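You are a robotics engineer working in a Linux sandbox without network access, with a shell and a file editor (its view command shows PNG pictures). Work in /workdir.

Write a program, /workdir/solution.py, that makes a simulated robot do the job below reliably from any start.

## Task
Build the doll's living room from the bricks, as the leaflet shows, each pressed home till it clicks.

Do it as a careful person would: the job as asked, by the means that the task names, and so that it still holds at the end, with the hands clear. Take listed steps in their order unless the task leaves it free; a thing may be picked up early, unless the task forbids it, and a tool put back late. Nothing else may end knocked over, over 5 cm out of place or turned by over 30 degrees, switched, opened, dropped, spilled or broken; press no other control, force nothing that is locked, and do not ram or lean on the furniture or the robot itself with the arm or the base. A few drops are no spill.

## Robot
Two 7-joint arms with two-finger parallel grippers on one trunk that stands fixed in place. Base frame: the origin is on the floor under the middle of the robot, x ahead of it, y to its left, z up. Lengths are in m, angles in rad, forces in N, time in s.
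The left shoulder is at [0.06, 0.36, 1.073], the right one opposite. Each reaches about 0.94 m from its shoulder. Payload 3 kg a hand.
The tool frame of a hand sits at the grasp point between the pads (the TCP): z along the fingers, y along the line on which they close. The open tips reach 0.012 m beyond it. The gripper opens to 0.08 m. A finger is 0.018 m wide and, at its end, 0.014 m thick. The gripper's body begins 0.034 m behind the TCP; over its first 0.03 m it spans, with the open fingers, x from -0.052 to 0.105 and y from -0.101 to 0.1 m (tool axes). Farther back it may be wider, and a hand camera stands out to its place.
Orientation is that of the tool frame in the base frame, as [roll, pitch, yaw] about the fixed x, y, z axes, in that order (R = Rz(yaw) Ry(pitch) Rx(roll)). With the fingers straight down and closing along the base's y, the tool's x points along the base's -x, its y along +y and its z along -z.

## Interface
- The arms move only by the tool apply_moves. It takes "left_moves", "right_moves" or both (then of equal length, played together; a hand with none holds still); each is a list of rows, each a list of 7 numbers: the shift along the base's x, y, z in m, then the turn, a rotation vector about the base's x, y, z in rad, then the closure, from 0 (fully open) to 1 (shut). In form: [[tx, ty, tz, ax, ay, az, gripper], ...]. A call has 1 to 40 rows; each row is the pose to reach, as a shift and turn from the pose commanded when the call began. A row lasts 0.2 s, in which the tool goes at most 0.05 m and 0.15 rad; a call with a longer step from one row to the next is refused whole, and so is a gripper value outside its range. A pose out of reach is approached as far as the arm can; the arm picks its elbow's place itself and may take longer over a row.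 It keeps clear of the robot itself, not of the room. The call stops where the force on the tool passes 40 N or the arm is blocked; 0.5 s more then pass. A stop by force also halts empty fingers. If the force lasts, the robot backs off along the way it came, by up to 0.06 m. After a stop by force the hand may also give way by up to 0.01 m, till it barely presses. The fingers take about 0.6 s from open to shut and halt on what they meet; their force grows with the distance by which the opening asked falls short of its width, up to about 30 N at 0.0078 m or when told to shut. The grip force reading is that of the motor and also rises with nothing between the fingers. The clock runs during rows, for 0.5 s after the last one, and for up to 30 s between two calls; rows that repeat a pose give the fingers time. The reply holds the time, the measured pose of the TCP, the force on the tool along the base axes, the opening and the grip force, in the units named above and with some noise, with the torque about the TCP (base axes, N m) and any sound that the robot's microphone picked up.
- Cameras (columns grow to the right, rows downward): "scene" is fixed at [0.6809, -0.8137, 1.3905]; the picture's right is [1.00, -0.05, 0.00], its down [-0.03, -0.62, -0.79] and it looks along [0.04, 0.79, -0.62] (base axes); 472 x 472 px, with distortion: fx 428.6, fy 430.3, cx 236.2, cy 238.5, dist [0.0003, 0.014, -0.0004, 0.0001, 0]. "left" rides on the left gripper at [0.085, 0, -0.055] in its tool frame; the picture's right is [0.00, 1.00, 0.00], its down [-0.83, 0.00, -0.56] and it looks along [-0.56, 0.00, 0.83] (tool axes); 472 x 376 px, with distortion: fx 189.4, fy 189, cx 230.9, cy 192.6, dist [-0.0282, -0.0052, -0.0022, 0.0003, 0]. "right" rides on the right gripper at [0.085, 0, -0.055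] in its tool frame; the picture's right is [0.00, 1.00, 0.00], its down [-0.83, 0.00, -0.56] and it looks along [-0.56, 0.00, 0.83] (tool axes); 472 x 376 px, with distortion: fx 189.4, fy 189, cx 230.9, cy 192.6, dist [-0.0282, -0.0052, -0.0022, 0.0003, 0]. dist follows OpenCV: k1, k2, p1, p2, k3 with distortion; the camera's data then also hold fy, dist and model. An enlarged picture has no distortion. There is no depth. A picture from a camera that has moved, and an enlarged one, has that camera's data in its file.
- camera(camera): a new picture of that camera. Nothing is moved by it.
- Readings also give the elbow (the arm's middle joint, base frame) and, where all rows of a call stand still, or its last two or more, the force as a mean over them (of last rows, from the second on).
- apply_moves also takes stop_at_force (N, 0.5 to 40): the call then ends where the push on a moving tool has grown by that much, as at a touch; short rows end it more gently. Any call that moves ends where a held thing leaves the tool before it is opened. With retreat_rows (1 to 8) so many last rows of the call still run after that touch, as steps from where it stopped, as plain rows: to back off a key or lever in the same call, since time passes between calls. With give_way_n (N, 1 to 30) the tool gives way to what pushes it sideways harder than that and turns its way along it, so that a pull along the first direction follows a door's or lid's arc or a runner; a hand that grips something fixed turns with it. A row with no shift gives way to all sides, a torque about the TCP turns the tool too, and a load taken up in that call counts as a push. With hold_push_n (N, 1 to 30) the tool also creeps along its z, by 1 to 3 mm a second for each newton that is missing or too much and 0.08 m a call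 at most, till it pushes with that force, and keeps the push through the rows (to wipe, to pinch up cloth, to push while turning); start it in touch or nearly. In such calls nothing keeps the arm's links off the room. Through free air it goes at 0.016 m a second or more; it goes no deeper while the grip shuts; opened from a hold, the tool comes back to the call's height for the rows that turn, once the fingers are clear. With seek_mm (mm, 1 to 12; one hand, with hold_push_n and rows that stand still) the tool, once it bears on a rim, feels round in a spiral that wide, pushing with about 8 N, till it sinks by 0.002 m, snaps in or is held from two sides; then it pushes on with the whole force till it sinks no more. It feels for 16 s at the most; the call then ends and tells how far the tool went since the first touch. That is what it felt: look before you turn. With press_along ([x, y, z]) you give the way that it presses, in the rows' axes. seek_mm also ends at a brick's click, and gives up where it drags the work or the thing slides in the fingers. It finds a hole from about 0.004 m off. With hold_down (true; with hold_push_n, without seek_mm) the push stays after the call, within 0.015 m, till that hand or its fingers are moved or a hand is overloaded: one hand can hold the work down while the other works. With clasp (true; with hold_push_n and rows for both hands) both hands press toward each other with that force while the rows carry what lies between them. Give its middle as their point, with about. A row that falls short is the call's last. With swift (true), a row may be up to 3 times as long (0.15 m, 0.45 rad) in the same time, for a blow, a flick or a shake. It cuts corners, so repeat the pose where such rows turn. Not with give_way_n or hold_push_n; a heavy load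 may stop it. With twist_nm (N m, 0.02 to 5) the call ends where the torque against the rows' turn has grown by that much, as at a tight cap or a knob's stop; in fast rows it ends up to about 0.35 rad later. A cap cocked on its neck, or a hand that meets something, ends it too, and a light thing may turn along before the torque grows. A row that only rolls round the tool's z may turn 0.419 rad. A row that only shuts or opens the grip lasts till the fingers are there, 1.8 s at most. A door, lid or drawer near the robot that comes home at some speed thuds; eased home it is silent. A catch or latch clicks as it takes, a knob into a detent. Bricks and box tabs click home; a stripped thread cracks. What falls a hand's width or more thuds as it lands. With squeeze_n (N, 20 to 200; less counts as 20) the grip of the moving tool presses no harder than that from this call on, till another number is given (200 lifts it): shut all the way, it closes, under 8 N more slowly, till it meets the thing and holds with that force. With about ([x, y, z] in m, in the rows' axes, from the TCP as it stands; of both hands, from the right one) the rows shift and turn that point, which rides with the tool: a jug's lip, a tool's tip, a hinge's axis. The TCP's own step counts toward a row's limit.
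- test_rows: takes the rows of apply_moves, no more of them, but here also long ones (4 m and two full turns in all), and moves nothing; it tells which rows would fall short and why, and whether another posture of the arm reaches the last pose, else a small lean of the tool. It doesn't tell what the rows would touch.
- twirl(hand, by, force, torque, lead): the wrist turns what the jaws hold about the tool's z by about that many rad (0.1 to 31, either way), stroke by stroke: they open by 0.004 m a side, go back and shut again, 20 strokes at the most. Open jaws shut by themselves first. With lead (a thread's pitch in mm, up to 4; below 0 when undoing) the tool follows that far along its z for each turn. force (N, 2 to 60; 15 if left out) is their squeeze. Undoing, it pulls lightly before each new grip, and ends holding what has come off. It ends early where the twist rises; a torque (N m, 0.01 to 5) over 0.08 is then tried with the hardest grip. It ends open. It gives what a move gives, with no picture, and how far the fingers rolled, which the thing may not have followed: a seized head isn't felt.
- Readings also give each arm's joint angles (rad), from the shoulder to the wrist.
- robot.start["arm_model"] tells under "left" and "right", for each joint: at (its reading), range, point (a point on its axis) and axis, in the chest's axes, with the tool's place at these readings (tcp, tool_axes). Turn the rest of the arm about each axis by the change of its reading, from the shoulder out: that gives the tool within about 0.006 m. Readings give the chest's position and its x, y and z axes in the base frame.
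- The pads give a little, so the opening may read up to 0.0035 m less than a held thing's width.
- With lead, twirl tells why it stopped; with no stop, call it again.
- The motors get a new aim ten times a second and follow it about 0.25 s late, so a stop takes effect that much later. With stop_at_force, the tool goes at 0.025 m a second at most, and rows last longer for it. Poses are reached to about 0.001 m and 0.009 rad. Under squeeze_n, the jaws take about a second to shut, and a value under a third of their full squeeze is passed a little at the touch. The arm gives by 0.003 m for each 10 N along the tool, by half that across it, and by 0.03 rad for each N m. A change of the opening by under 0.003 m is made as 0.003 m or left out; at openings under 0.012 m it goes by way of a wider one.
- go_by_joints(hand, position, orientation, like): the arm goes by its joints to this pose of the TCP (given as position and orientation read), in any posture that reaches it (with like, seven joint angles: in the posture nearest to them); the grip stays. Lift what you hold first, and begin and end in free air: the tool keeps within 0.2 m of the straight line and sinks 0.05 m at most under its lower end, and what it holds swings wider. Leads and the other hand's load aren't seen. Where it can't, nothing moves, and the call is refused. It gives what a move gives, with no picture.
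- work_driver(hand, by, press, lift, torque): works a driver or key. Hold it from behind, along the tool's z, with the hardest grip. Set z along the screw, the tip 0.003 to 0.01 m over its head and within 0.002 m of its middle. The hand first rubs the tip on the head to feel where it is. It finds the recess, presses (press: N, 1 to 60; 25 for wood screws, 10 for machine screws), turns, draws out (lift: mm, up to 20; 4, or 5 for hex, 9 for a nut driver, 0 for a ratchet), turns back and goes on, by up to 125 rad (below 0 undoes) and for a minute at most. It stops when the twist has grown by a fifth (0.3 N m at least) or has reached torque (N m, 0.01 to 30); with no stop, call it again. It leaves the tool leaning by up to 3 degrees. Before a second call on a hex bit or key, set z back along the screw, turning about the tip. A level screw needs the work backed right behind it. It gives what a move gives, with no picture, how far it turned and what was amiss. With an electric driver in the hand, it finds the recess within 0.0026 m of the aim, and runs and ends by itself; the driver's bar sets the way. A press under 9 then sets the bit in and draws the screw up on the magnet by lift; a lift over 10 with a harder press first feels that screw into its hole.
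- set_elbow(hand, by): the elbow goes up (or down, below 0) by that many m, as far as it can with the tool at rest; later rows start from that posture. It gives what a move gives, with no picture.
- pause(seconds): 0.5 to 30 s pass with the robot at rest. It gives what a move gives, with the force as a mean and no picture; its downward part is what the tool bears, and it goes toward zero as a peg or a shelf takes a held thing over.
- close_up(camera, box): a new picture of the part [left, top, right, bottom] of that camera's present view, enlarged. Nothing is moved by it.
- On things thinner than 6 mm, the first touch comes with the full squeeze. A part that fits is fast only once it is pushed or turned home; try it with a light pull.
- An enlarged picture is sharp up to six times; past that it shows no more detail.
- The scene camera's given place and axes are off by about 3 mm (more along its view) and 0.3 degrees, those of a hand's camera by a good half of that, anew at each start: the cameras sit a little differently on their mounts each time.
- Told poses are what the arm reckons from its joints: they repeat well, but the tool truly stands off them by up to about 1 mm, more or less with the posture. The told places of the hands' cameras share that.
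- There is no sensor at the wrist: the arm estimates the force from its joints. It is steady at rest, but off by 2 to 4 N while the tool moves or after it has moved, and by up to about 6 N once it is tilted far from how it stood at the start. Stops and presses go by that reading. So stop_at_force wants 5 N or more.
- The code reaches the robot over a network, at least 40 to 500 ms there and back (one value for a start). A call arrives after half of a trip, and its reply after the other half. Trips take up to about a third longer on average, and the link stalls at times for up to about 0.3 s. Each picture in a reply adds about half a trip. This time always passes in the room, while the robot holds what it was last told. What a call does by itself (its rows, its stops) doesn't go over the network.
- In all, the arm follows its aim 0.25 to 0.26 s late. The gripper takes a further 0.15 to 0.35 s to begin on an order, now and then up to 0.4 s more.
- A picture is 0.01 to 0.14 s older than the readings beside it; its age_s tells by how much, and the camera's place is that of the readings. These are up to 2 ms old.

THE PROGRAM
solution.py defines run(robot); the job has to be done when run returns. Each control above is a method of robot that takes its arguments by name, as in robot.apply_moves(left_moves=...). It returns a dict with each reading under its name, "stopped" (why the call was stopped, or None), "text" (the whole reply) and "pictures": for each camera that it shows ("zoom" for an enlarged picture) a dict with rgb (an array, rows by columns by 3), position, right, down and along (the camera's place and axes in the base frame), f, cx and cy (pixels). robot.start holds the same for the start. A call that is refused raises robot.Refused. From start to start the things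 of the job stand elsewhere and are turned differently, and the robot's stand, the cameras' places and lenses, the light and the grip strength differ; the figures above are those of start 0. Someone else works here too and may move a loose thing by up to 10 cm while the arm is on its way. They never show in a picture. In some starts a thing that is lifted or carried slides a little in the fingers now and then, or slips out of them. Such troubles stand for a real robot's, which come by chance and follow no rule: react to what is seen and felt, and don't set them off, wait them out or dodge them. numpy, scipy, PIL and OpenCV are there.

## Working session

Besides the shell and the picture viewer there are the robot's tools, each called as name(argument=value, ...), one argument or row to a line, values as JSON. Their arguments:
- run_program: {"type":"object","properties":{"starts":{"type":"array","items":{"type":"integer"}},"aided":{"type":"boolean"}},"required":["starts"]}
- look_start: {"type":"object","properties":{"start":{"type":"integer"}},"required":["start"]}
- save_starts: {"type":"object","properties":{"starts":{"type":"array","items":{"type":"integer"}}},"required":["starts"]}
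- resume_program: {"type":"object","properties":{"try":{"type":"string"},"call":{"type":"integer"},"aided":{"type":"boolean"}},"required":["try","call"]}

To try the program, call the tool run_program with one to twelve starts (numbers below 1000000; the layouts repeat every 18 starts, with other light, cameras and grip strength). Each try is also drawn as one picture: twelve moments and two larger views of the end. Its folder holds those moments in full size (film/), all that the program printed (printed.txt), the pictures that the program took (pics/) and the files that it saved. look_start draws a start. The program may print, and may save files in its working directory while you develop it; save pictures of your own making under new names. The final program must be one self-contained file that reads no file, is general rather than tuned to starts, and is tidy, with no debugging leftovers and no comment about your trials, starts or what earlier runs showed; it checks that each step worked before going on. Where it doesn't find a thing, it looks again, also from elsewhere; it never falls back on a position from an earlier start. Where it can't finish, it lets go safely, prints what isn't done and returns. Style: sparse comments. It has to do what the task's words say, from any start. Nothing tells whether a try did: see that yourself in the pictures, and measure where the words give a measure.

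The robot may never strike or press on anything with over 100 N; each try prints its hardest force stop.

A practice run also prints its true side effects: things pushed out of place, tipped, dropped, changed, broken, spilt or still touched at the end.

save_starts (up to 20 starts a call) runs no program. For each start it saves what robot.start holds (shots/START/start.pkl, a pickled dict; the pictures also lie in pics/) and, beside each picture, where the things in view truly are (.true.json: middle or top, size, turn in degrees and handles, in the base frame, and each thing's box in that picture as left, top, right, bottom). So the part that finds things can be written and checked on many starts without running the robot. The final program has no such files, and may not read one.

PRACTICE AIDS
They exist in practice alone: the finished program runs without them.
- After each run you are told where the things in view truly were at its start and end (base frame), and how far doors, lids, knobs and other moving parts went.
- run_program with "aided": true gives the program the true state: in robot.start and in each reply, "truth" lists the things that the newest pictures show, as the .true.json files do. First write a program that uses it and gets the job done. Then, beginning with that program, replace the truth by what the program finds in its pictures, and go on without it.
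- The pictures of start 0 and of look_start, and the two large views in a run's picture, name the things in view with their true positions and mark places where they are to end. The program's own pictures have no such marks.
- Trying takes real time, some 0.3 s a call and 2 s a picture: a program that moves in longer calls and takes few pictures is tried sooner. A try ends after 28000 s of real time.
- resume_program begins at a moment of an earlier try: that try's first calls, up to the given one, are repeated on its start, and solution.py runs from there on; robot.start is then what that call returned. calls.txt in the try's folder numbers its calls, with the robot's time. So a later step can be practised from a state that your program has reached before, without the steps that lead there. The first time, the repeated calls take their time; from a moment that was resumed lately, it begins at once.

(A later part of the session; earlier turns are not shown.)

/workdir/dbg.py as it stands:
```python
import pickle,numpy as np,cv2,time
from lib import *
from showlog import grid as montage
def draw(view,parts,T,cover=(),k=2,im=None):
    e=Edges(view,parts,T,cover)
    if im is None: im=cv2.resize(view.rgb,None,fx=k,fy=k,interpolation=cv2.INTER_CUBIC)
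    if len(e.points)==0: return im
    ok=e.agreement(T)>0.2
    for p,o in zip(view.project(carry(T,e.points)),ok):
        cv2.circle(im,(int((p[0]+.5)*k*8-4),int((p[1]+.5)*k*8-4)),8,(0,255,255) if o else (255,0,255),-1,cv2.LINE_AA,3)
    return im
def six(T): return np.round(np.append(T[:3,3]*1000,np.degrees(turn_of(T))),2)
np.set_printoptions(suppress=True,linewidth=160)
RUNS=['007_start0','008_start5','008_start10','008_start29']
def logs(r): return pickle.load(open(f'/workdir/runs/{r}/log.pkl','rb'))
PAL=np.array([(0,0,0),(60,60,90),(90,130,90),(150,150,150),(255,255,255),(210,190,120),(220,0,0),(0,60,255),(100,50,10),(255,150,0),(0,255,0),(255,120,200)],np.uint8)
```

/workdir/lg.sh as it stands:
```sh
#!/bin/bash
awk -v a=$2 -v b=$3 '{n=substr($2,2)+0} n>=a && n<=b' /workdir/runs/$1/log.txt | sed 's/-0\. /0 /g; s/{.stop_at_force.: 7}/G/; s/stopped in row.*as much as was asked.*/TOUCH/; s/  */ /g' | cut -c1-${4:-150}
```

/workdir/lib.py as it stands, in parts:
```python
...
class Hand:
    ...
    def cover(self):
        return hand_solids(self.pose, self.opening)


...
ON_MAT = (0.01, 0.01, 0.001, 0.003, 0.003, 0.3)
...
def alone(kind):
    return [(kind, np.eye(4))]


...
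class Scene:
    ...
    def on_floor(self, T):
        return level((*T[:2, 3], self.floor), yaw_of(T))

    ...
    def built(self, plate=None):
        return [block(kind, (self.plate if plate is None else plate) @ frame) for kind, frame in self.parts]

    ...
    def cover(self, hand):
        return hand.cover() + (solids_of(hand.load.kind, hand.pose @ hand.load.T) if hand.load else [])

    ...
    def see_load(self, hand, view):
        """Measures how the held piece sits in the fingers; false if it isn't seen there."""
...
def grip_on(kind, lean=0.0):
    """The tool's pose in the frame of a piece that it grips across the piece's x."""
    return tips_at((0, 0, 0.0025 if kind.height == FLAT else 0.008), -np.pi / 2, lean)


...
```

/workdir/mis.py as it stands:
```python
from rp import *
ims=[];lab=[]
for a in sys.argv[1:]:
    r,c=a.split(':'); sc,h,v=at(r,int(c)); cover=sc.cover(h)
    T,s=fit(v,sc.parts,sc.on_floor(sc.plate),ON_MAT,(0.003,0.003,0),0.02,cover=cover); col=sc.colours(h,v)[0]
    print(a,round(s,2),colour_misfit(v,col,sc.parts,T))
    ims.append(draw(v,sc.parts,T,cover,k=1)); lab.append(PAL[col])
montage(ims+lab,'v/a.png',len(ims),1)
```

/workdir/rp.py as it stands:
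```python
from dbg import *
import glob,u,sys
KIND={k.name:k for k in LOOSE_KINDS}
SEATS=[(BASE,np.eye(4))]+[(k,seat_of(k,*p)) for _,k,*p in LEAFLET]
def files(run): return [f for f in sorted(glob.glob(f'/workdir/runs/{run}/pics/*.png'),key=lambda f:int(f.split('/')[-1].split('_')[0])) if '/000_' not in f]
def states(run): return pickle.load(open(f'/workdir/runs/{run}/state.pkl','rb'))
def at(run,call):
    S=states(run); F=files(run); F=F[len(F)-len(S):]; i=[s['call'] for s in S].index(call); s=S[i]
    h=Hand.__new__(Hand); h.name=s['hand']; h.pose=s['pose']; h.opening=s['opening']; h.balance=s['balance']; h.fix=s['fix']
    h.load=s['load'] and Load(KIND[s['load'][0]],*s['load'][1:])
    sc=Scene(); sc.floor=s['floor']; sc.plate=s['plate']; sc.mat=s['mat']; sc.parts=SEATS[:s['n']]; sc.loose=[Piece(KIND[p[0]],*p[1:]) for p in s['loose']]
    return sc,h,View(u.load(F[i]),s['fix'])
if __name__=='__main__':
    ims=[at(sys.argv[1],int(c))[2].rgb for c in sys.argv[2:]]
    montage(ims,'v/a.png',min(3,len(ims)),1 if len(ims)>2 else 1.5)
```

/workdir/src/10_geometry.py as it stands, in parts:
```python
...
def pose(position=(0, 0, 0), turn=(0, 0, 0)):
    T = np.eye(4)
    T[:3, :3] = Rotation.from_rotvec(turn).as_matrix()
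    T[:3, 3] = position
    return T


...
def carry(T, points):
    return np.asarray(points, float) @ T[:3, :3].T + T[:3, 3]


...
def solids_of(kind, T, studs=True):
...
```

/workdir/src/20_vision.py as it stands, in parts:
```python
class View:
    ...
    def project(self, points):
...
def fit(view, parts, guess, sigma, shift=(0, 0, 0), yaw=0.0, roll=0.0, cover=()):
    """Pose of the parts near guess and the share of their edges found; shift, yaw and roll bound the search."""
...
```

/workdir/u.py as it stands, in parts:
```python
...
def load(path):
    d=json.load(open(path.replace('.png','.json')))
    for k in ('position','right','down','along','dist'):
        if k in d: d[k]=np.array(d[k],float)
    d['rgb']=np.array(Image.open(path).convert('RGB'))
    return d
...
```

View /workdir/v/a.png

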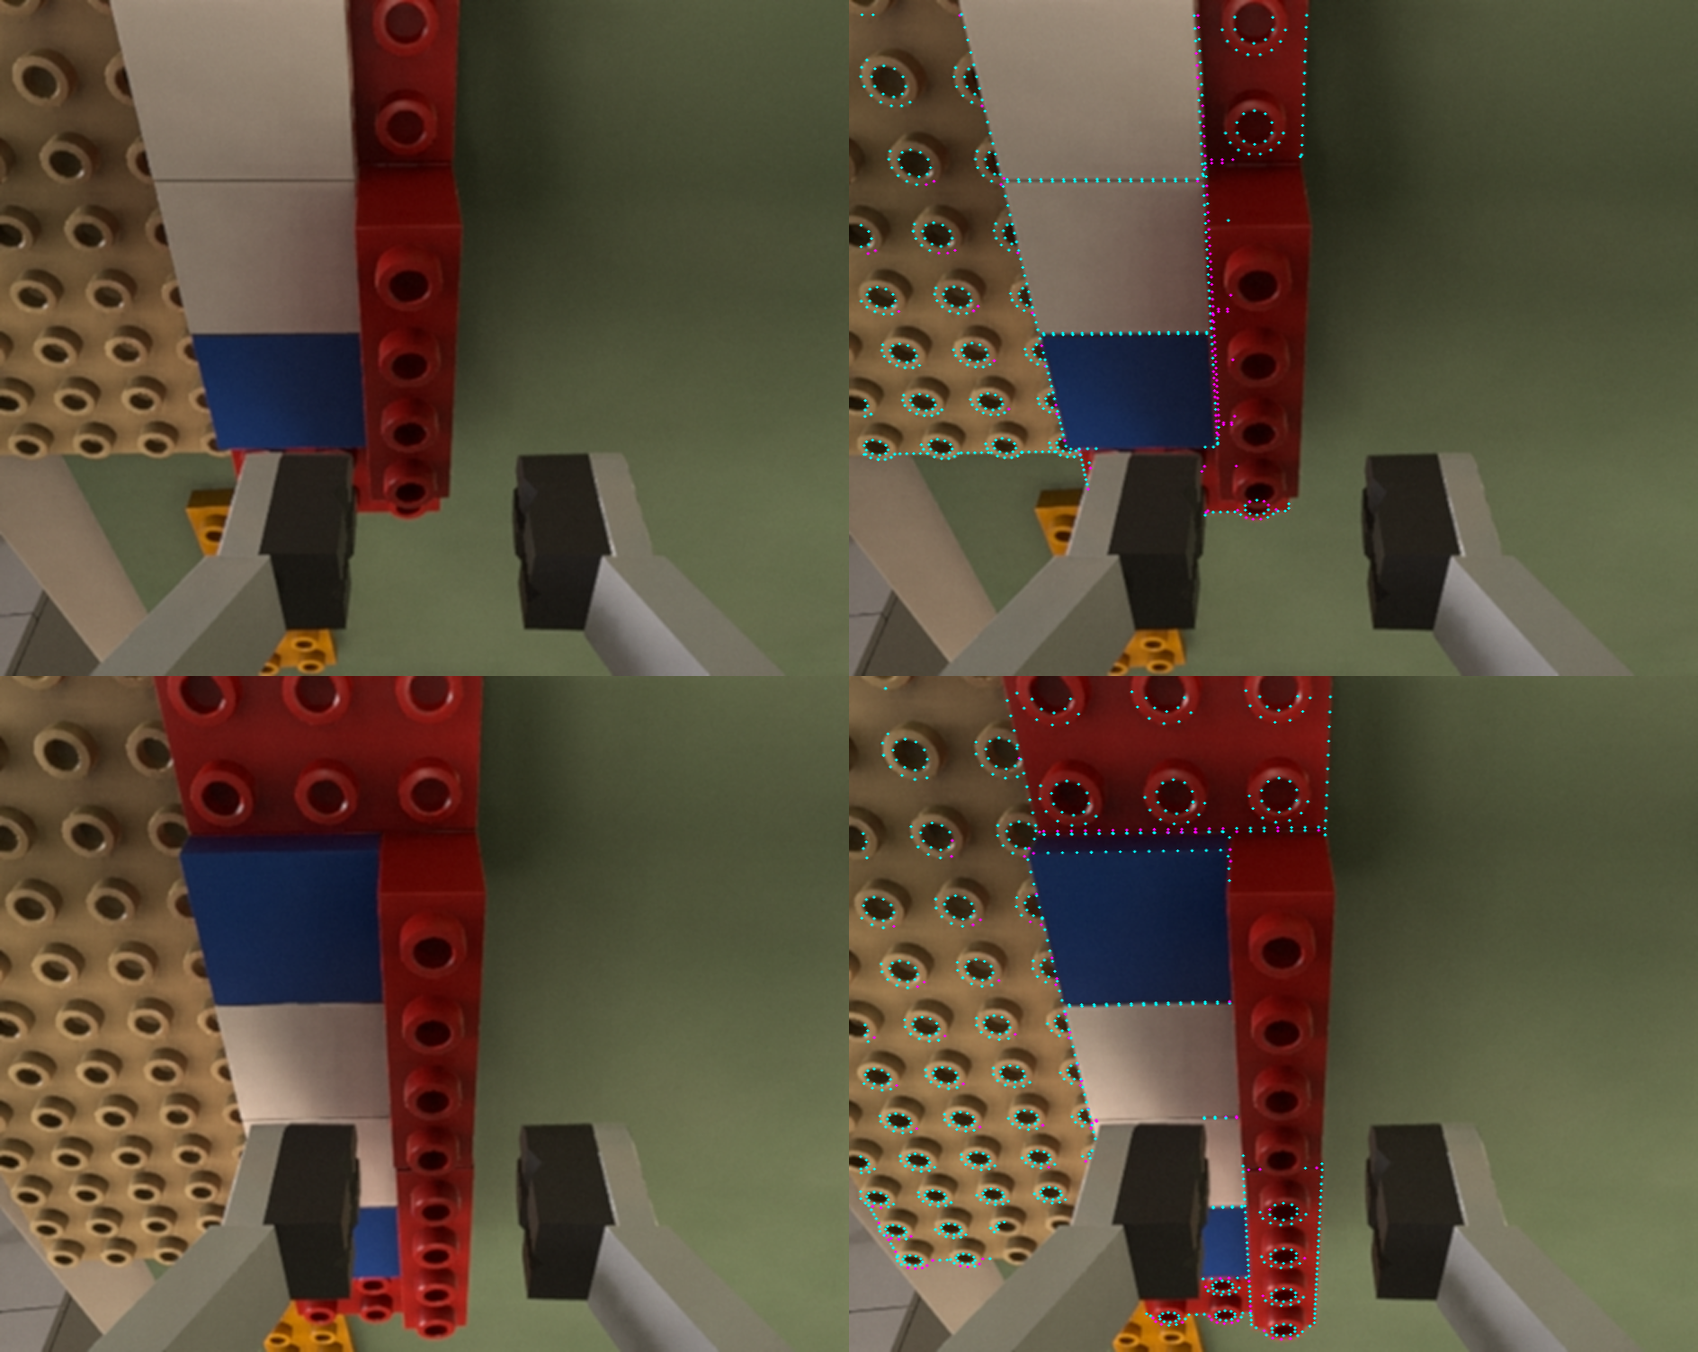

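```bash
cd /workdir && ./lg.sh 011_start101 751 762 150 | grep -v -E "misfit|fit see_load"; python3 brief.py 011_start101 | tail -n +17 | cut -c1-330; grep -h "fit see_seat base" runs/011_*/log.txt | awk -F'[][ ]+' '{x=$7;y=$8; if (x*x+y*y>2) print}' | cut -c1-110
```

```text
1180.5 #751 close_up {'camera': 'right', 'box': [100, 152, 361, 360]} 
1180.5 #751 see_load => True [0.10 -0.71 0.74 | 0.07 0.05 0.30]
1180.5 #751 fit track_plate base plate [-0.05 -0.09 0.28 | -0.09 -0.07 0.00] 0.95
1182.0 #752 mv r 1 [-0.9 0.1 0 ] [ 0. 0 -0.] -> [0.6827, -0.0226, 0.7782] F [0.6, 0.2, 0.4] o 0.0306 35.0 
1182.0 #753 close_up {'camera': 'right', 'box': [100, 152, 361, 360]} 
1182.0 #753 see_load => True [0.09 -0.70 0.75 | 0.09 0.05 0.27]
1182.0 #753 fit track_plate base plate [0.07 -0.00 0.64 | -0.09 -0.10 0.00] 0.95
1182.0 #753 line_up => off [0.58 0.10 5.71 | 0.43 -0.05 -0.03]
1182.0 #753 press (np.float64(0.0029115074267973416), 35)
1184.1 #754 mv r 4 [ 0. 0. -2.9] [ 0. 0 -0.] -> [0.6827, -0.0226, 0.776] F [0.7, -0.4, 1.5] o 0.0306 34.8 
1185.8 #755 mv r 5 [-0.9 -0.5 -5.1] [ 0. 0 -0.] -> [0.6829, -0.0226, 0.7759] F [-2.1, -1.5, 11.5] o 0.0306 35.4 
1187.4 #756 mv r 5 [-0.9 -0.5 -5.1] [ 0. 0 -0.] -> [0.683, -0.0226, 0.7759] F [-1.8, -2.2, 19.0] o 0.0306 34.8 
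1189.0 #757 mv r 5 [-0.9 -0.5 -5.1] [ 0. 0 -0.] -> [0.6832, -0.0226, 0.7758] F [-4.4, -4.4, 27.7] o 0.0306 34.6 
1190.3 #758 mv r 5 [-0.9 -0.5 -4.9] [ 0. 0 -0.] -> [0.6826, -0.0233, 0.7717] F [-0.6, 1.6, 3.3] o 0.031 34.8 ['heard: click', 'stopped in row 4 (right
1192.4 #759 mv r 7 [ 3.5 1.3 16.7] [ 0. 0 -0.] -> [0.686, -0.0217, 0.7878] F [0.0, 1.3, -2.8] o 0.031 34.8 ['heard: pop']
1192.4 #759 press => None
1193.8 #760 mv r 3 [0. 0. 0.] [ 0. 0 0.] -> [0.6862, -0.0215, 0.7881] F [0.2, 1.1, -0.8] o 0.04 0.0 
1193.8 #760 make_fast 
1194.7 #761 mv r 1 [ 0. 0. 15.1] [ 0. 0 0.] -> [0.6858, -0.0218, 0.8028] F [-0.3, -0.1, -0.3] o 0.04 0.1 
1194.7 #762 close_up {'camera': 'right', 'box': [121, 127, 347, 306]} 
1194.7 #762 fit see_seat base plate [3.08 -0.28 0.48 | -0.12 -0.12 -0.17] 0.95
1194.7 #762 fit see_seat brown 2x2 brick [-0.14 -0.96 0.43 | -5.04 0.24 0.01] 0.95
1194.7 #762 see_seat => [-0.14 -0.96 0.43 | -5.04 0.24 0.01]
1194.7 #762 add ======== 15 white 2x2 brick [-32.00 -16.00 6.40 | 0.00 0.00 0.00]
1194.7 #762 pick right [680.22 -231.00 745.81 | -0.00 -0.00 -179.15] cost 0.01 final True gap 0.048 heading 91 tilt 0
#497 10 red 1x4 brick L zz [-0.24 0.12 6.48 | -0.46 -0.66 0.26] P[48.4/0 48.4/7 48.4/15 48.3/22 48.3/30 48.2/33 48.4/0 ] zS[0.65 0.34 2.52 | -0.47 -0.31 0.27]   P[65.2/3 65.1/11 65.1/18 65.0/25 65.0/33 65.0/37 65.1/2 ] zS[0.67 0.46 2.86 | -0.75 -0.21 -0.15]   P[65.2/1 65.2/8 65.2/15 65.2/23 65.1/30 65.1/38 65.2/2 ] zS[0.79 -0.03
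#556 10 red 1x4 brick L zz [-0.14 0.18 6.15 | -0.38 -0.71 -0.04] P[49.1/0 49.1/9 49.1/17 49.0/23 48.9/31 48.9/33 49.1/0 ] zS[0.67 -0.16 2.38 | -0.54 -0.44 -0.02]   P[65.3/2 65.3/9 65.3/16 65.2/24 65.2/33 65.2/37 65.3/0 ] zS[0.83 0.03 2.60 | -0.91 -0.50 -0.06]   P[65.3/4 65.3/11 65.3/18 65.3/25 65.2/32 65.1/4 90.3/-1 ] zS[0.50 0.
#614 10 red 1x4 brick L zzzzzz [0.57 0.29 5.59 | -0.49 -1.65 0.67] P[48.2/-0 47.4/6 44.8/9! 44.8/-2 ] zS[-0.28 0.29 0.50 | 0.20 1.46 0.10] 
#642 11 red 1x4 brick L {['heard: pop'] #647} zzz [0.24 0.05 6.04 | -0.58 -1.76 0.40] P[49.5/1 49.0/9 46.3/11 46.1/18! 46.1/1 ] zS[-0.29 -0.07 -0.14 | -0.04 0.08 0.06] 
#665 12 red 2x3 brick L(lean) <put_down #670> L plate:0.69#685 zz [0.13 0.40 5.76 | -0.43 -1.69 0.26] P[49.1/2 49.0/11 49.0/19 44.6/19! 44.5/1 ] zS[0.17 -0.36 -0.37 | 0.09 -0.03 -0.04] 
#698 13 red 2x3 brick R zzzz [0.08 -0.58 5.29 | 0.25 0.35 -0.08] P[50.0/0 49.5/9 46.7/11 46.6/20 46.4/27! 46.3/1 ] zS[0.16 -0.72 -0.67 | -0.02 0.13 -0.29] 
#725 14 brown 2x2 brick <slide_plate [0.05 0.02 0. #725> R zzzzz [0.58 0.10 5.71 | 0.43 -0.05 -0.03] P[30.2/2 30.1/12 30.1/19 30.0/28 25.9/3! 42.0/-3 ] zS[-0.14 -0.96 0.43 | -5.04 0.24 0.01] 
#762 15 white 2x2 brick R zz [-0.07 -0.19 6.23 | 0.01 0.03 0.18] P[30.9/2 29.9/9 27.2/11! 27.2/1 ] zS[0.06 0.33 0.13 | 0.14 -0.12 -0.03] 
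#783 16 white 2x2 brick L(lean) <put_down #790> L zz [0.27 0.21 5.74 | -0.62 -1.51 0.20] P[29.6/2 28.3/8 25.4/12! 25.3/2 ] zS[0.04 0.55 0.50 | 0.12 -0.01 -0.34] 
#817 17 orange 2x6 plate R zz [-0.33 0.03 5.11 | -0.36 0.42 0.14] P[43.8/2 43.4/8 43.0/16 42.5/21 39.8/25! 39.7/1 ] zS[-0.16 -0.86 -0.89 | -0.38 0.46 0.03] 
#841 18 green round brick L z_load:0.63#853 z_load:0.70#855  [-0.15 0.21 6.38 | -0.80 -1.55 -0.14] P[50.6/2 50.5/10 49.2/17 47.2/22! 47.1/2 ] z_seat:0.48#863 SNone z_seat:0.54#866 SNone 
#866 19 pink round plate L _load:0.68#874 _load:0.68#874 _load:0.67#874 z<<line_up the base plate is not seen plainly #877>> plate:0.71#880 <put_down #880> 
#886 19 pink round plate L _load:0.66#894 _load:0.66#894 _load:0.65#894 z<<line_up the base plate is not seen plainly #897>> plate:0.72#900 <put_down #900> 
#906 19 pink round plate L _load:0.74#914 z<<line_up the base plate is not seen plainly #917>> plate:0.73#920 <put_down #920> 
#926 19 pink round plate L _load:0.74#934 _load:0.73#934 _load:0.71#934 z_load:0.73#937 <<line_up the base plate is not seen plainly #937>> plate:0.73#940 <put_down #940> 
#946 19 pink round plate L z<<line_up the base plate is not seen plainly #957>> plate:0.71#960 <put_down #960> _load:0.74#962 _load:0.74#962 _load:0.72#962 
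#966 19 pink round plate L z<<line_up the base plate is not seen plainly #977>> plate:0.72#980 <put_down #980> 
#986 19 pink round plate L z<<line_up the base plate is not seen plainly #997>> plate:0.74#1000 <put_down #1000> 
#1006 19 pink round plate L _load:0.73#1014 z<<line_up the base plate is not seen plainly #1017>> plate:0.74#1020 <put_down #1020> 
 958.4 #479     fit see_seat base plate [-1.95 0.18 2.30 | 0.05 0.05 -0.13] 0.81
1021.0 #511     fit see_seat base plate [-2.78 -0.58 2.38 | 0.06 0.04 0.96] 0.87
 141.6 #76     fit see_seat base plate [3.19 -2.24 0.39 | 0.05 -0.03 1.91] 0.96
 999.6 #642     fit see_seat base plate [-3.93 -0.46 0.31 | 0.06 0.03 -0.29] 0.83
1091.2 #698     fit see_seat base plate [-2.35 1.31 0.27 | -0.03 -0.03 -1.15] 0.90
1194.7 #762     fit see_seat base plate [3.08 -0.28 0.48 | -0.12 -0.12 -0.17] 0.95
 120.0 #63     fit see_seat base plate [2.15 1.27 1.43 | -0.05 0.00 -0.77] 0.97
 398.6 #254     fit see_seat base plate [3.13 -0.93 1.81 | 0.05 0.05 0.02] 0.95
 129.2 #60     fit see_seat base plate [3.96 -1.07 1.46 | 0.08 0.08 0.12] 0.95
```

```bash
cd /workdir && cat > t15.py <<'E'
from rp import *
ims=[]
for run in ('011_start101','011_start103'):
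    S=states(run)
    for n in (19,20):
        calls=[s['call'] for s in S if s['n']==n]
        held=[s['call'] for s in S if s['n']==n and s['load']]
        held=[c for c in held if not at(run,c)[2].dist.any()] if n==20 else held
        for c in ((held[-1],calls[-1]) if n==19 else (held[0],)):
            sc,h,v=at(run,c); kind,seat=SEATS[n]
            if h.load:
                sc.see_load(h,v); T=h.pose@h.load.T; cover=h.cover()+sc.built(); print(run,c,six(grip_on(kind)@h.load.T))
            else:
                P,s=fit(v,sc.parts,sc.on_floor(sc.plate),ON_MAT,(0.003,0.003,0.002),0.02,cover=h.cover()+solids_of(kind,sc.plate@seat)); T=P@seat; cover=h.cover()+sc.built(P)
            im=draw(v,alone(kind),T,cover,k=3)
            p=(v.project(carry(T,(0,0,kind.height/2)))*3).astype(int)
            ims.append(im[max(p[1]-230,0):p[1]+230,max(p[0]-230,0):p[0]+230])
montage(ims,'v/a.png',3,1)
E
python3 t15.py
```

```text
011_start101 855 [ 0.14 -0.87 -0.95  0.05  0.09  1.81]
011_start101 877 [ 0.05 -0.78  0.37  0.01  0.05  2.76]
011_start103 509 [-0.17  0.72  0.89 -0.05  0.01  0.21]
011_start103 527 [-0.15  0.24  0.91 -0.05 -0.01 -0.11]
```

View /workdir/v/a.png

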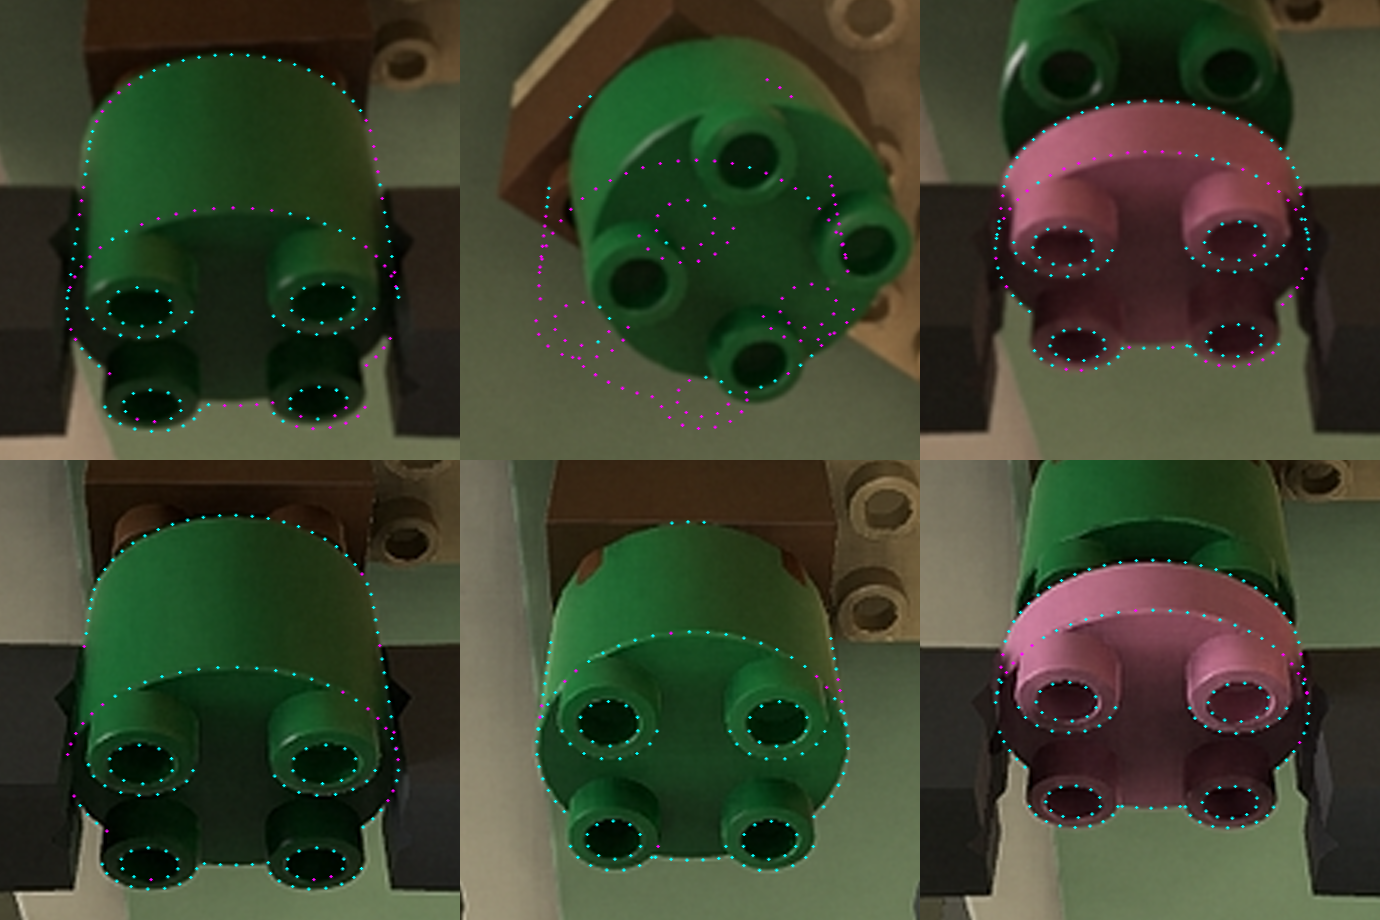

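```bash
cd /workdir && grep -h -o "stopped in row [0-9]* ([a-z]* hand): [a-z ]*" runs/01*/log.txt | sed 's/row [0-9]*//' | sort | uniq -c; n=$(grep -m1 "left the tool" runs/011_start102/log.txt | awk '{print substr($2,2)}'); ./lg.sh 011_start102 $((n-4)) $((n+5)) 230 | grep -v -E "misfit|fit see_load"; for r in 011_start10 011_start101 011_start102 011_start103 011_start104 011_start105; do echo $r $(grep "see_load => True" runs/$r/log.txt | awk -F'[][ |]+' '{if ($8*$8>6 || $9*$9>6 || $10*$10>4) print $3,$8,$9,$10";"}' | head -8); done
```

```text
     58 stopped in  (left hand): the force on the tool changed by as much as was asked
      8 stopped in  (left hand): the force on the tool passed its limit at 
      2 stopped in  (left hand): the held thing left the tool
     18 stopped in  (right hand): the force on the tool changed by as much as was asked
      1 stopped in  (right hand): the force on the tool passed its limit at 
 203.0 #122 mv l 4 [ -0.7 0.2 -30.6] [0 0. -0.] -> [0.7577, 0.407, 0.7891] F [-0.3, -0.3, 0.7] o 0.064 0.1 
 205.0 #123 mv l 7 [ 0. 0.2 -23.5] [0 0. 0.] -> [0.7587, 0.4072, 0.7659] F [-0.1, 0.7, 0.3] o 0.064 0.1 G 
 206.4 #124 mv l 3 [0. 0. 0.] [ 0. 0 0.] -> [0.7579, 0.4066, 0.7659] F [0.5, 0.6, 0.0] o 0.0468 30.7 
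 206.4 #124 set_on 
 208.0 #125 mv l 5 [ 0. 0. 41.8] [0. 0. 0.] -> [0.7576, 0.4069, 0.8069] F [0.6, -0.1, -0.8] o 0.0468 31.0 
 209.2 #126 mv l 13 [ -25. -314.5 0.8] [-0.1 -0.1 87.4] -> [0.7526, 0.344, 0.8068] F [2.4, 0.3, 2.7] o 0.0012 0.0 ['stopped in row 4 (left hand): the held thing left the tool; the commanded pose is now the measured one']
 209.2 #126 SETBACK in set_on stopped in row 4 (left hand): the held thing left the tool; the commanded pose is now the measured one
 209.2 #126 recover 
 211.0 #127 mv l 3 [0. 0. 0.] [0. 0. 0.] -> [0.7527, 0.344, 0.8066] F [1.3, -0.1, 3.0] o 0.055 0.1 
 213.0 #128 mv l 7 [ 0. 0. 89.] [0 0. 0.] -> [0.7526, 0.3438, 0.8964] F [0.8, 0.5, -1.6] o 0.055 0.1 
 213.0 #128 take_stock 
 213.0 #129 camera {'camera': 'left'} 
 213.0 #129 fit track_plate base plate [0.90 0.54 -0.64 | 0.00 -0.01 0.17] 0.69
 213.0 #129 identify => brown 2x2 brick 443 607 62 z 0.1 d 4.7 0.22
 213.0 #129 identify => red 1x4 brick 681 312 -2 z -0.1 d 1.2 0.90
 213.0 #129 identify => red 1x4 brick 684 406 -1 z -0.2 d 1.0 0.93
 213.0 #129 identify => blue tile 688 233 -2 z -0.1 d 1.9 1.00
 213.0 #129 identify => red 2x3 brick 754 332 89 z -0.0 d 0.6 0.83
 213.0 #129 identify => red 2x3 brick 757 395 95 z -0.1 d 0.9 0.92
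 213.0 #129 identify => green round brick 755 260 -6 z -0.0 d 0.8 0.89
 213.0 #129 identify => pink round plate 818 275 2 z -0.1 d 0.3 0.80
 213.0 #129 identify => blue tile 819 339 86 z -0.2 d 1.1 0.97
 213.0 #129 add ======== 3 red 2x3 brick [40.00 48.00 6.40 | 0.00 0.00 0.00]
 213.0 #129 pick left [753.58 331.76 746.10 | -0.01 -0.00 89.12] cost 3.06 final False gap 0.048 heading -91 tilt 0
 219.1 #130 mv l 11 [ 0 -11.7 -75.5] [-0.4 -0.1 71.6] -> [0.7521, 0.3316, 0.8208] F [1.1, 1.1, -0.8] o 0.0472 0.0 
 219.1 #131 camera {'camera': 'left'} 
 219.1 #131 identify => red 1x4 brick 684 406 -1 z 0.2 d 0.3 0.99
 219.1 #131 identify => red 2x3 brick 754 332 89 z 0.3 d 0.1 0.91
 219.1 #131 identify => red 2x3 brick 758 395 95 z 0.3 d 0.2 0.98
 219.1 #131 identify => green round brick 755 259 -4 z -0.1 d 0.1 0.88
 219.1 #131 identify => blue tile 820 339 86 z -0.0 d 1.5 0.99
 219.1 #131 identify => white 2x2 brick 883 337 -1 z 0.1 d 0.2 0.91
011_start10 see_load 0.22 -12.02 -0.05; see_load 0.46 -11.98 -0.01;
011_start101 #234 -6.88 -1.80 -22.00; see_load 0.56 -21.99 0.26; see_load -0.39 -21.97 0.24;
011_start102 #403 -4.29 -1.65 -12.01; #467 -0.95 -3.23 -0.01; #470 -0.93 -3.06 0.05; #487 -0.32 -2.99 -0.01; #490 -0.13 -2.79 -0.06; #492 -0.01 -2.70 -0.11; #494 -0.09 -2.74 -0.14; #496 -0.02 -2.65 -0.19;
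011_start103 #350 -4.83 -0.09 -12.01; #452 -3.48 0.50 -12.02;
011_start104 #50 0.11 -5.79 -0.02; #54 -0.26 -6.02 -0.06; #221 -0.19 -3.81 -0.02; #224 -0.00 -3.50 -0.07; #226 0.07 -3.47 -0.10; #322 2.38 2.98 2.14; #327 -0.40 0.57 2.12; #532 -1.40 -2.71 -0.08;
011_start105 #331 0.28 1.83 2.60; #343 0.86 0.65 2.66; #350 0.41 0.60 2.66; #362 1.87 1.17 2.75; #369 1.47 1.31 2.76; #381 1.67 1.22 3.12; #388 1.69 1.55 3.12; #400 0.95 1.18 3.18;
```

```bash
cd /workdir && grep -n "SETBACK" runs/011_start104/log.txt runs/011_start10/log.txt runs/011_start103/log.txt runs/011_start102/log.txt| grep -v -E "did not go home|not seen plainly" | cut -c1-140; n=$(grep -m1 "SETBACK.*moved" runs/011_start104/log.txt | awk '{print substr($2,2)}'); ./lg.sh 011_start104 $((n-8)) $((n+1)) 150 | grep -v -E "identify"; ./lg.sh 011_start104 316 322 150 | grep -E "see_load"; ./lg.sh 011_start104 763 779 150 | grep -E "mv|see_load =|fit track" | head -14
```

```text
runs/011_start104/log.txt:68:  43.1 #20 SETBACK in slide_plate the base plate has moved
runs/011_start104/log.txt:152: 107.8 #50 SETBACK in set_on the red 2x3 brick has slid in the fingers
runs/011_start104/log.txt:457: 281.2 #165 SETBACK in set_on the base plate has moved
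runs/011_start104/log.txt:502: 308.2 #181 SETBACK in set_on the base plate has moved
runs/011_start104/log.txt:839: 516.2 #322 SETBACK in line_up the blue tile has slid in the fingers
runs/011_start104/log.txt:1793:1188.4 #779 SETBACK in line_up the red 1x4 brick can't be lined up
runs/011_start104/log.txt:1909:1235.3 #818 SETBACK in line_up the red 1x4 brick can't be lined up
runs/011_start102/log.txt:328: 209.2 #126 SETBACK in set_on stopped in row 4 (left hand): the held thing left the tool; the commanded pose i
 31.2 #12 mv l 14 [-0.4 -1.9 0.5] [ 0. 0. 90.] -> [0.7388, 0.081, 0.8645] F [-0.5, -1.2, -0.6] o 0.0801 0.1 
 31.2 #13 close_up {'camera': 'left', 'box': [119, 86, 360, 278]} 
 31.2 #13 fit track_plate base plate [2.73 0.32 0.89 | -0.27 0.01 -0.08] 0.90
 31.2 #13 misfit 0.0000
 35.8 #14 mv l 14 [ 2.7 -0.1 -0.1] [0 0. 90.] -> [0.7416, 0.08, 0.8648] F [0.0, -0.9, 0.1] o 0.0801 0.0 
 35.8 #15 close_up {'camera': 'left', 'box': [88, 75, 336, 272]} 
 35.8 #15 fit track_plate base plate [-0.45 2.85 0.85 | 0.06 -0.19 0.02] 0.90
 35.8 #15 misfit 0.0000
 35.8 #15 contact => left[0.00 0.00 22.60 | 0.00 -0.00 0.00]
 38.5 #16 mv l 4 [ 9.7 -16.2 -74.1] [ 0. 0. -2.4] -> [0.7514, 0.064, 0.7904] F [-0.4, -0.4, 0.6] o 0.066 0.1 
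 40.7 #17 mv l 9 [ -0.1 -0.2 -32.6] [0. 0. 0.] -> [0.7517, 0.0639, 0.769] F [-1.1, 0.5, 0.9] o 0.066 0.3 G ["TOUCH
 42.1 #18 mv l 4 [ 0. 0. 21.7] [0 0 -0.] -> [0.7511, 0.0643, 0.7909] F [-0.5, -2.0, -0.4] o 0.066 0.1 
 42.1 #18 mount [-1.48 0.81 -2.14 | 0.23 -0.02 0.00] 0.85 floor 0.7469
 42.1 #18 calibrate 
 42.1 #18 slide_plate [-0.06 -0.02 0. ] from [749.94 63.69 745.01 | 0.06 -0.19 -2.38]
 42.1 #18 contact => left[0.00 0.00 22.60 | 0.00 -0.00 0.00]
 43.1 #19 mv l 1 [ 0.2 -0.5 32.6] [ 0. 0. -0.] -> [0.7511, 0.0642, 0.8224] F [-0.2, 1.4, -0.5] o 0.066 0.0 
 43.1 #19 take_stock 
 43.1 #20 camera {'camera': 'left'} 
 43.1 #20 fit track_plate base plate [5.22 4.04 -0.07 | -0.01 0.02 -1.52] 0.38
 43.1 #20 fit track_plate base plate [-0.64 -0.74 -0.54 | -0.44 0.84 -2.10] 0.73
 43.1 #20 misfit 0.0000
 43.1 #20 SETBACK in slide_plate the base plate has moved
 43.1 #20 recover 
 47.1 #21 mv l 6 [ 0. 0. 73.2] [0 0 -0.] -> [0.7512, 0.0639, 0.8962] F [0.2, -0.6, -0.1] o 0.066 0.1 
 47.1 #21 take_stock 
 512.4 #316 fit see_load blue tile [-0.13 -0.34 -0.41 | -0.52 0.03 -0.85] 0.85
 512.4 #316 fit see_load blue tile [0.00 0.28 0.16 | -0.02 0.02 -0.72] 0.82
 512.4 #316 see_load => True [0.21 -0.32 0.62 | -0.00 0.01 -0.59]
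 513.7 #318 fit see_load blue tile [-0.00 -0.83 -0.10 | 0.53 -0.02 0.00] 0.89
 513.7 #318 fit see_load blue tile [0.28 -0.97 -0.76 | -0.01 0.01 -0.27] 0.85
 513.7 #318 see_load => True [0.47 -2.12 -0.24 | -0.01 0.02 -0.86]
 515.0 #320 fit see_load blue tile [-0.22 1.49 1.03 | 0.55 0.12 0.46] 0.88
 515.0 #320 fit see_load blue tile [-0.05 -0.42 -0.29 | 0.04 0.02 0.45] 0.86
 515.0 #320 see_load => True [0.22 -1.04 0.51 | 0.03 0.04 -0.42]
 516.2 #322 fit see_load blue tile [-0.09 0.57 0.21 | -0.18 -0.06 -0.37] 0.74
 516.2 #322 fit see_load blue tile [-0.74 3.42 2.47 | 2.11 -0.08 0.02] 0.79
 516.2 #322 see_load => True [-0.49 2.38 2.98 | 2.14 -0.05 -0.40]
1175.9 #763 mv l 1 [-0.5 0.1 0.2] [0 0 0.1] -> [0.7487, 0.0062, 0.7981] F [0.7, -0.1, -0.9] o 0.015 34.0 
1175.9 #764 see_load => True [0.52 -1.40 -0.37 | 0.07 0.07 -0.02]
1175.9 #764 fit track_plate base plate [0.07 -0.10 0.75 | 0.01 0.07 0.08] 0.89
1177.3 #765 mv l 1 [-0.1 1. 0.5] [ 0. -0.1 0.2] -> [0.7481, 0.0072, 0.7984] F [0.2, -0.6, -0.6] o 0.015 33.8 
1177.3 #766 see_load => True [0.49 -1.52 -0.45 | 0.06 0.10 0.02]
1177.3 #766 fit track_plate base plate [0.15 0.00 0.92 | 0.01 0.08 -0.00] 0.87
1179.1 #767 mv l 1 [0.3 0.2 0.4] [ 0. 0 -0.] -> [0.7484, 0.0072, 0.7994] F [-0.4, -0.1, -0.5] o 0.015 34.1 
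1179.1 #768 see_load => True [0.48 -1.53 -0.43 | 0.07 0.13 0.02]
1179.1 #768 fit track_plate base plate [-0.10 0.10 1.07 | 0.01 0.06 0.02] 0.85
1180.8 #769 mv l 1 [ 0.5 0.3 -0.4] [0 0 0.] -> [0.7489, 0.008, 0.798] F [-1.2, -1.0, -0.3] o 0.015 34.1 
1180.8 #770 see_load => True [0.45 -1.39 -0.35 | 0.09 0.16 0.01]
1180.8 #770 fit track_plate base plate [0.14 -0.19 1.17 | -0.00 0.07 -0.02] 0.87
1182.6 #771 mv l 1 [-0.3 -0.7 1. ] [0 0 -0.] -> [0.7483, 0.0071, 0.7999] F [0.4, 0.4, 0.7] o 0.015 34.0 
1182.6 #772 see_load => True [0.46 -1.41 -0.37 | 0.10 0.19 0.03]
```

```bash
cd /workdir && ./lg.sh 011_start104 155 165 150 | grep -v -E "identify|fit see_load" | tail -14;  ./lg.sh 011_start104 181 181 150 | grep -v -E "identify|fit see_load"; grep -h "fit track_plate" runs/011_start104/log.txt | awk '{print $NF}' | sort | uniq -c | awk '{printf "%s:%s ",$2,$1}'; python3 mis.py 011_start104:165 011_start104:181
```

```text
 269.6 #158 mv l 13 [ 15.7 264.5 17.9] [ -0.1 0. -84.6] -> [0.755, 0.3483, 0.8205] F [0.2, -1.3, 0.8] o 0.0639 0.1 
 269.6 #159 camera {'camera': 'left'} 
 272.8 #160 mv l 4 [ 0.1 0.7 -31.8] [0 0. -1.7] -> [0.7552, 0.3491, 0.7885] F [-0.9, -0.8, 0.4] o 0.0558 0.1 
 274.8 #161 mv l 7 [ -0.1 -0.1 -23.2] [0 0. 0.] -> [0.7552, 0.3495, 0.7649] F [-1.4, -1.1, -0.6] o 0.0558 0.0 G 
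 276.4 #162 mv l 3 [0. 0. 0.] [0. 0. 0.] -> [0.7552, 0.3496, 0.7649] F [-1.3, -1.1, -0.6] o 0.0471 33.9 
 276.4 #162 set_on 
 278.0 #163 mv l 5 [ 0. 0. 42.6] [0. 0. 0.] -> [0.7546, 0.3493, 0.8076] F [-0.7, -1.0, -0.1] o 0.0471 34.0 
 281.2 #164 mv l 13 [ -12.7 -231.2 -0.1] [ 0.1 0. 86.9] -> [0.7416, 0.1175, 0.8072] F [-0.4, -1.1, -0.5] o 0.0471 33.9 
 281.2 #165 camera {'camera': 'left'} 
 281.2 #165 see_load => True [-0.04 0.03 0.83 | -0.00 -0.00 0.72]
 281.2 #165 fit track_plate base plate [-0.54 -0.80 -1.22 | 0.06 0.03 0.15] 0.57
 281.2 #165 fit track_plate base plate [-2.07 1.72 -3.69 | -0.31 -0.25 -0.02] 0.58
 281.2 #165 SETBACK in set_on the base plate has moved
 281.2 #165 recover 
 308.2 #181 camera {'camera': 'left'} 
 308.2 #181 see_load => True [0.13 -0.29 0.59 | -0.03 -0.00 -0.22]
 308.2 #181 fit track_plate base plate [1.08 0.83 0.53 | -0.04 -0.02 0.75] 0.57
 308.2 #181 fit track_plate base plate [-1.68 2.05 0.90 | -0.37 -0.41 0.07] 0.58
 308.2 #181 SETBACK in set_on the base plate has moved
 308.2 #181 recover 
0.38:1 0.56:1 0.57:2 0.58:2 0.64:1 0.66:1 0.67:2 0.68:1 0.69:1 0.70:1 0.72:2 0.73:3 0.74:7 0.75:1 0.77:1 0.78:1 0.79:4 0.80:2 0.81:2 0.82:1 0.83:2 0.84:1 0.85:5 0.86:8 0.87:18 0.88:13 0.89:8 0.90:10 0.91:1 0.92:2 0.93:9 0.94:3 0.95:3 0.96:2 0.97:1 011_start104:165 0.56 0.0
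011_start104:181 0.59 0.0
```

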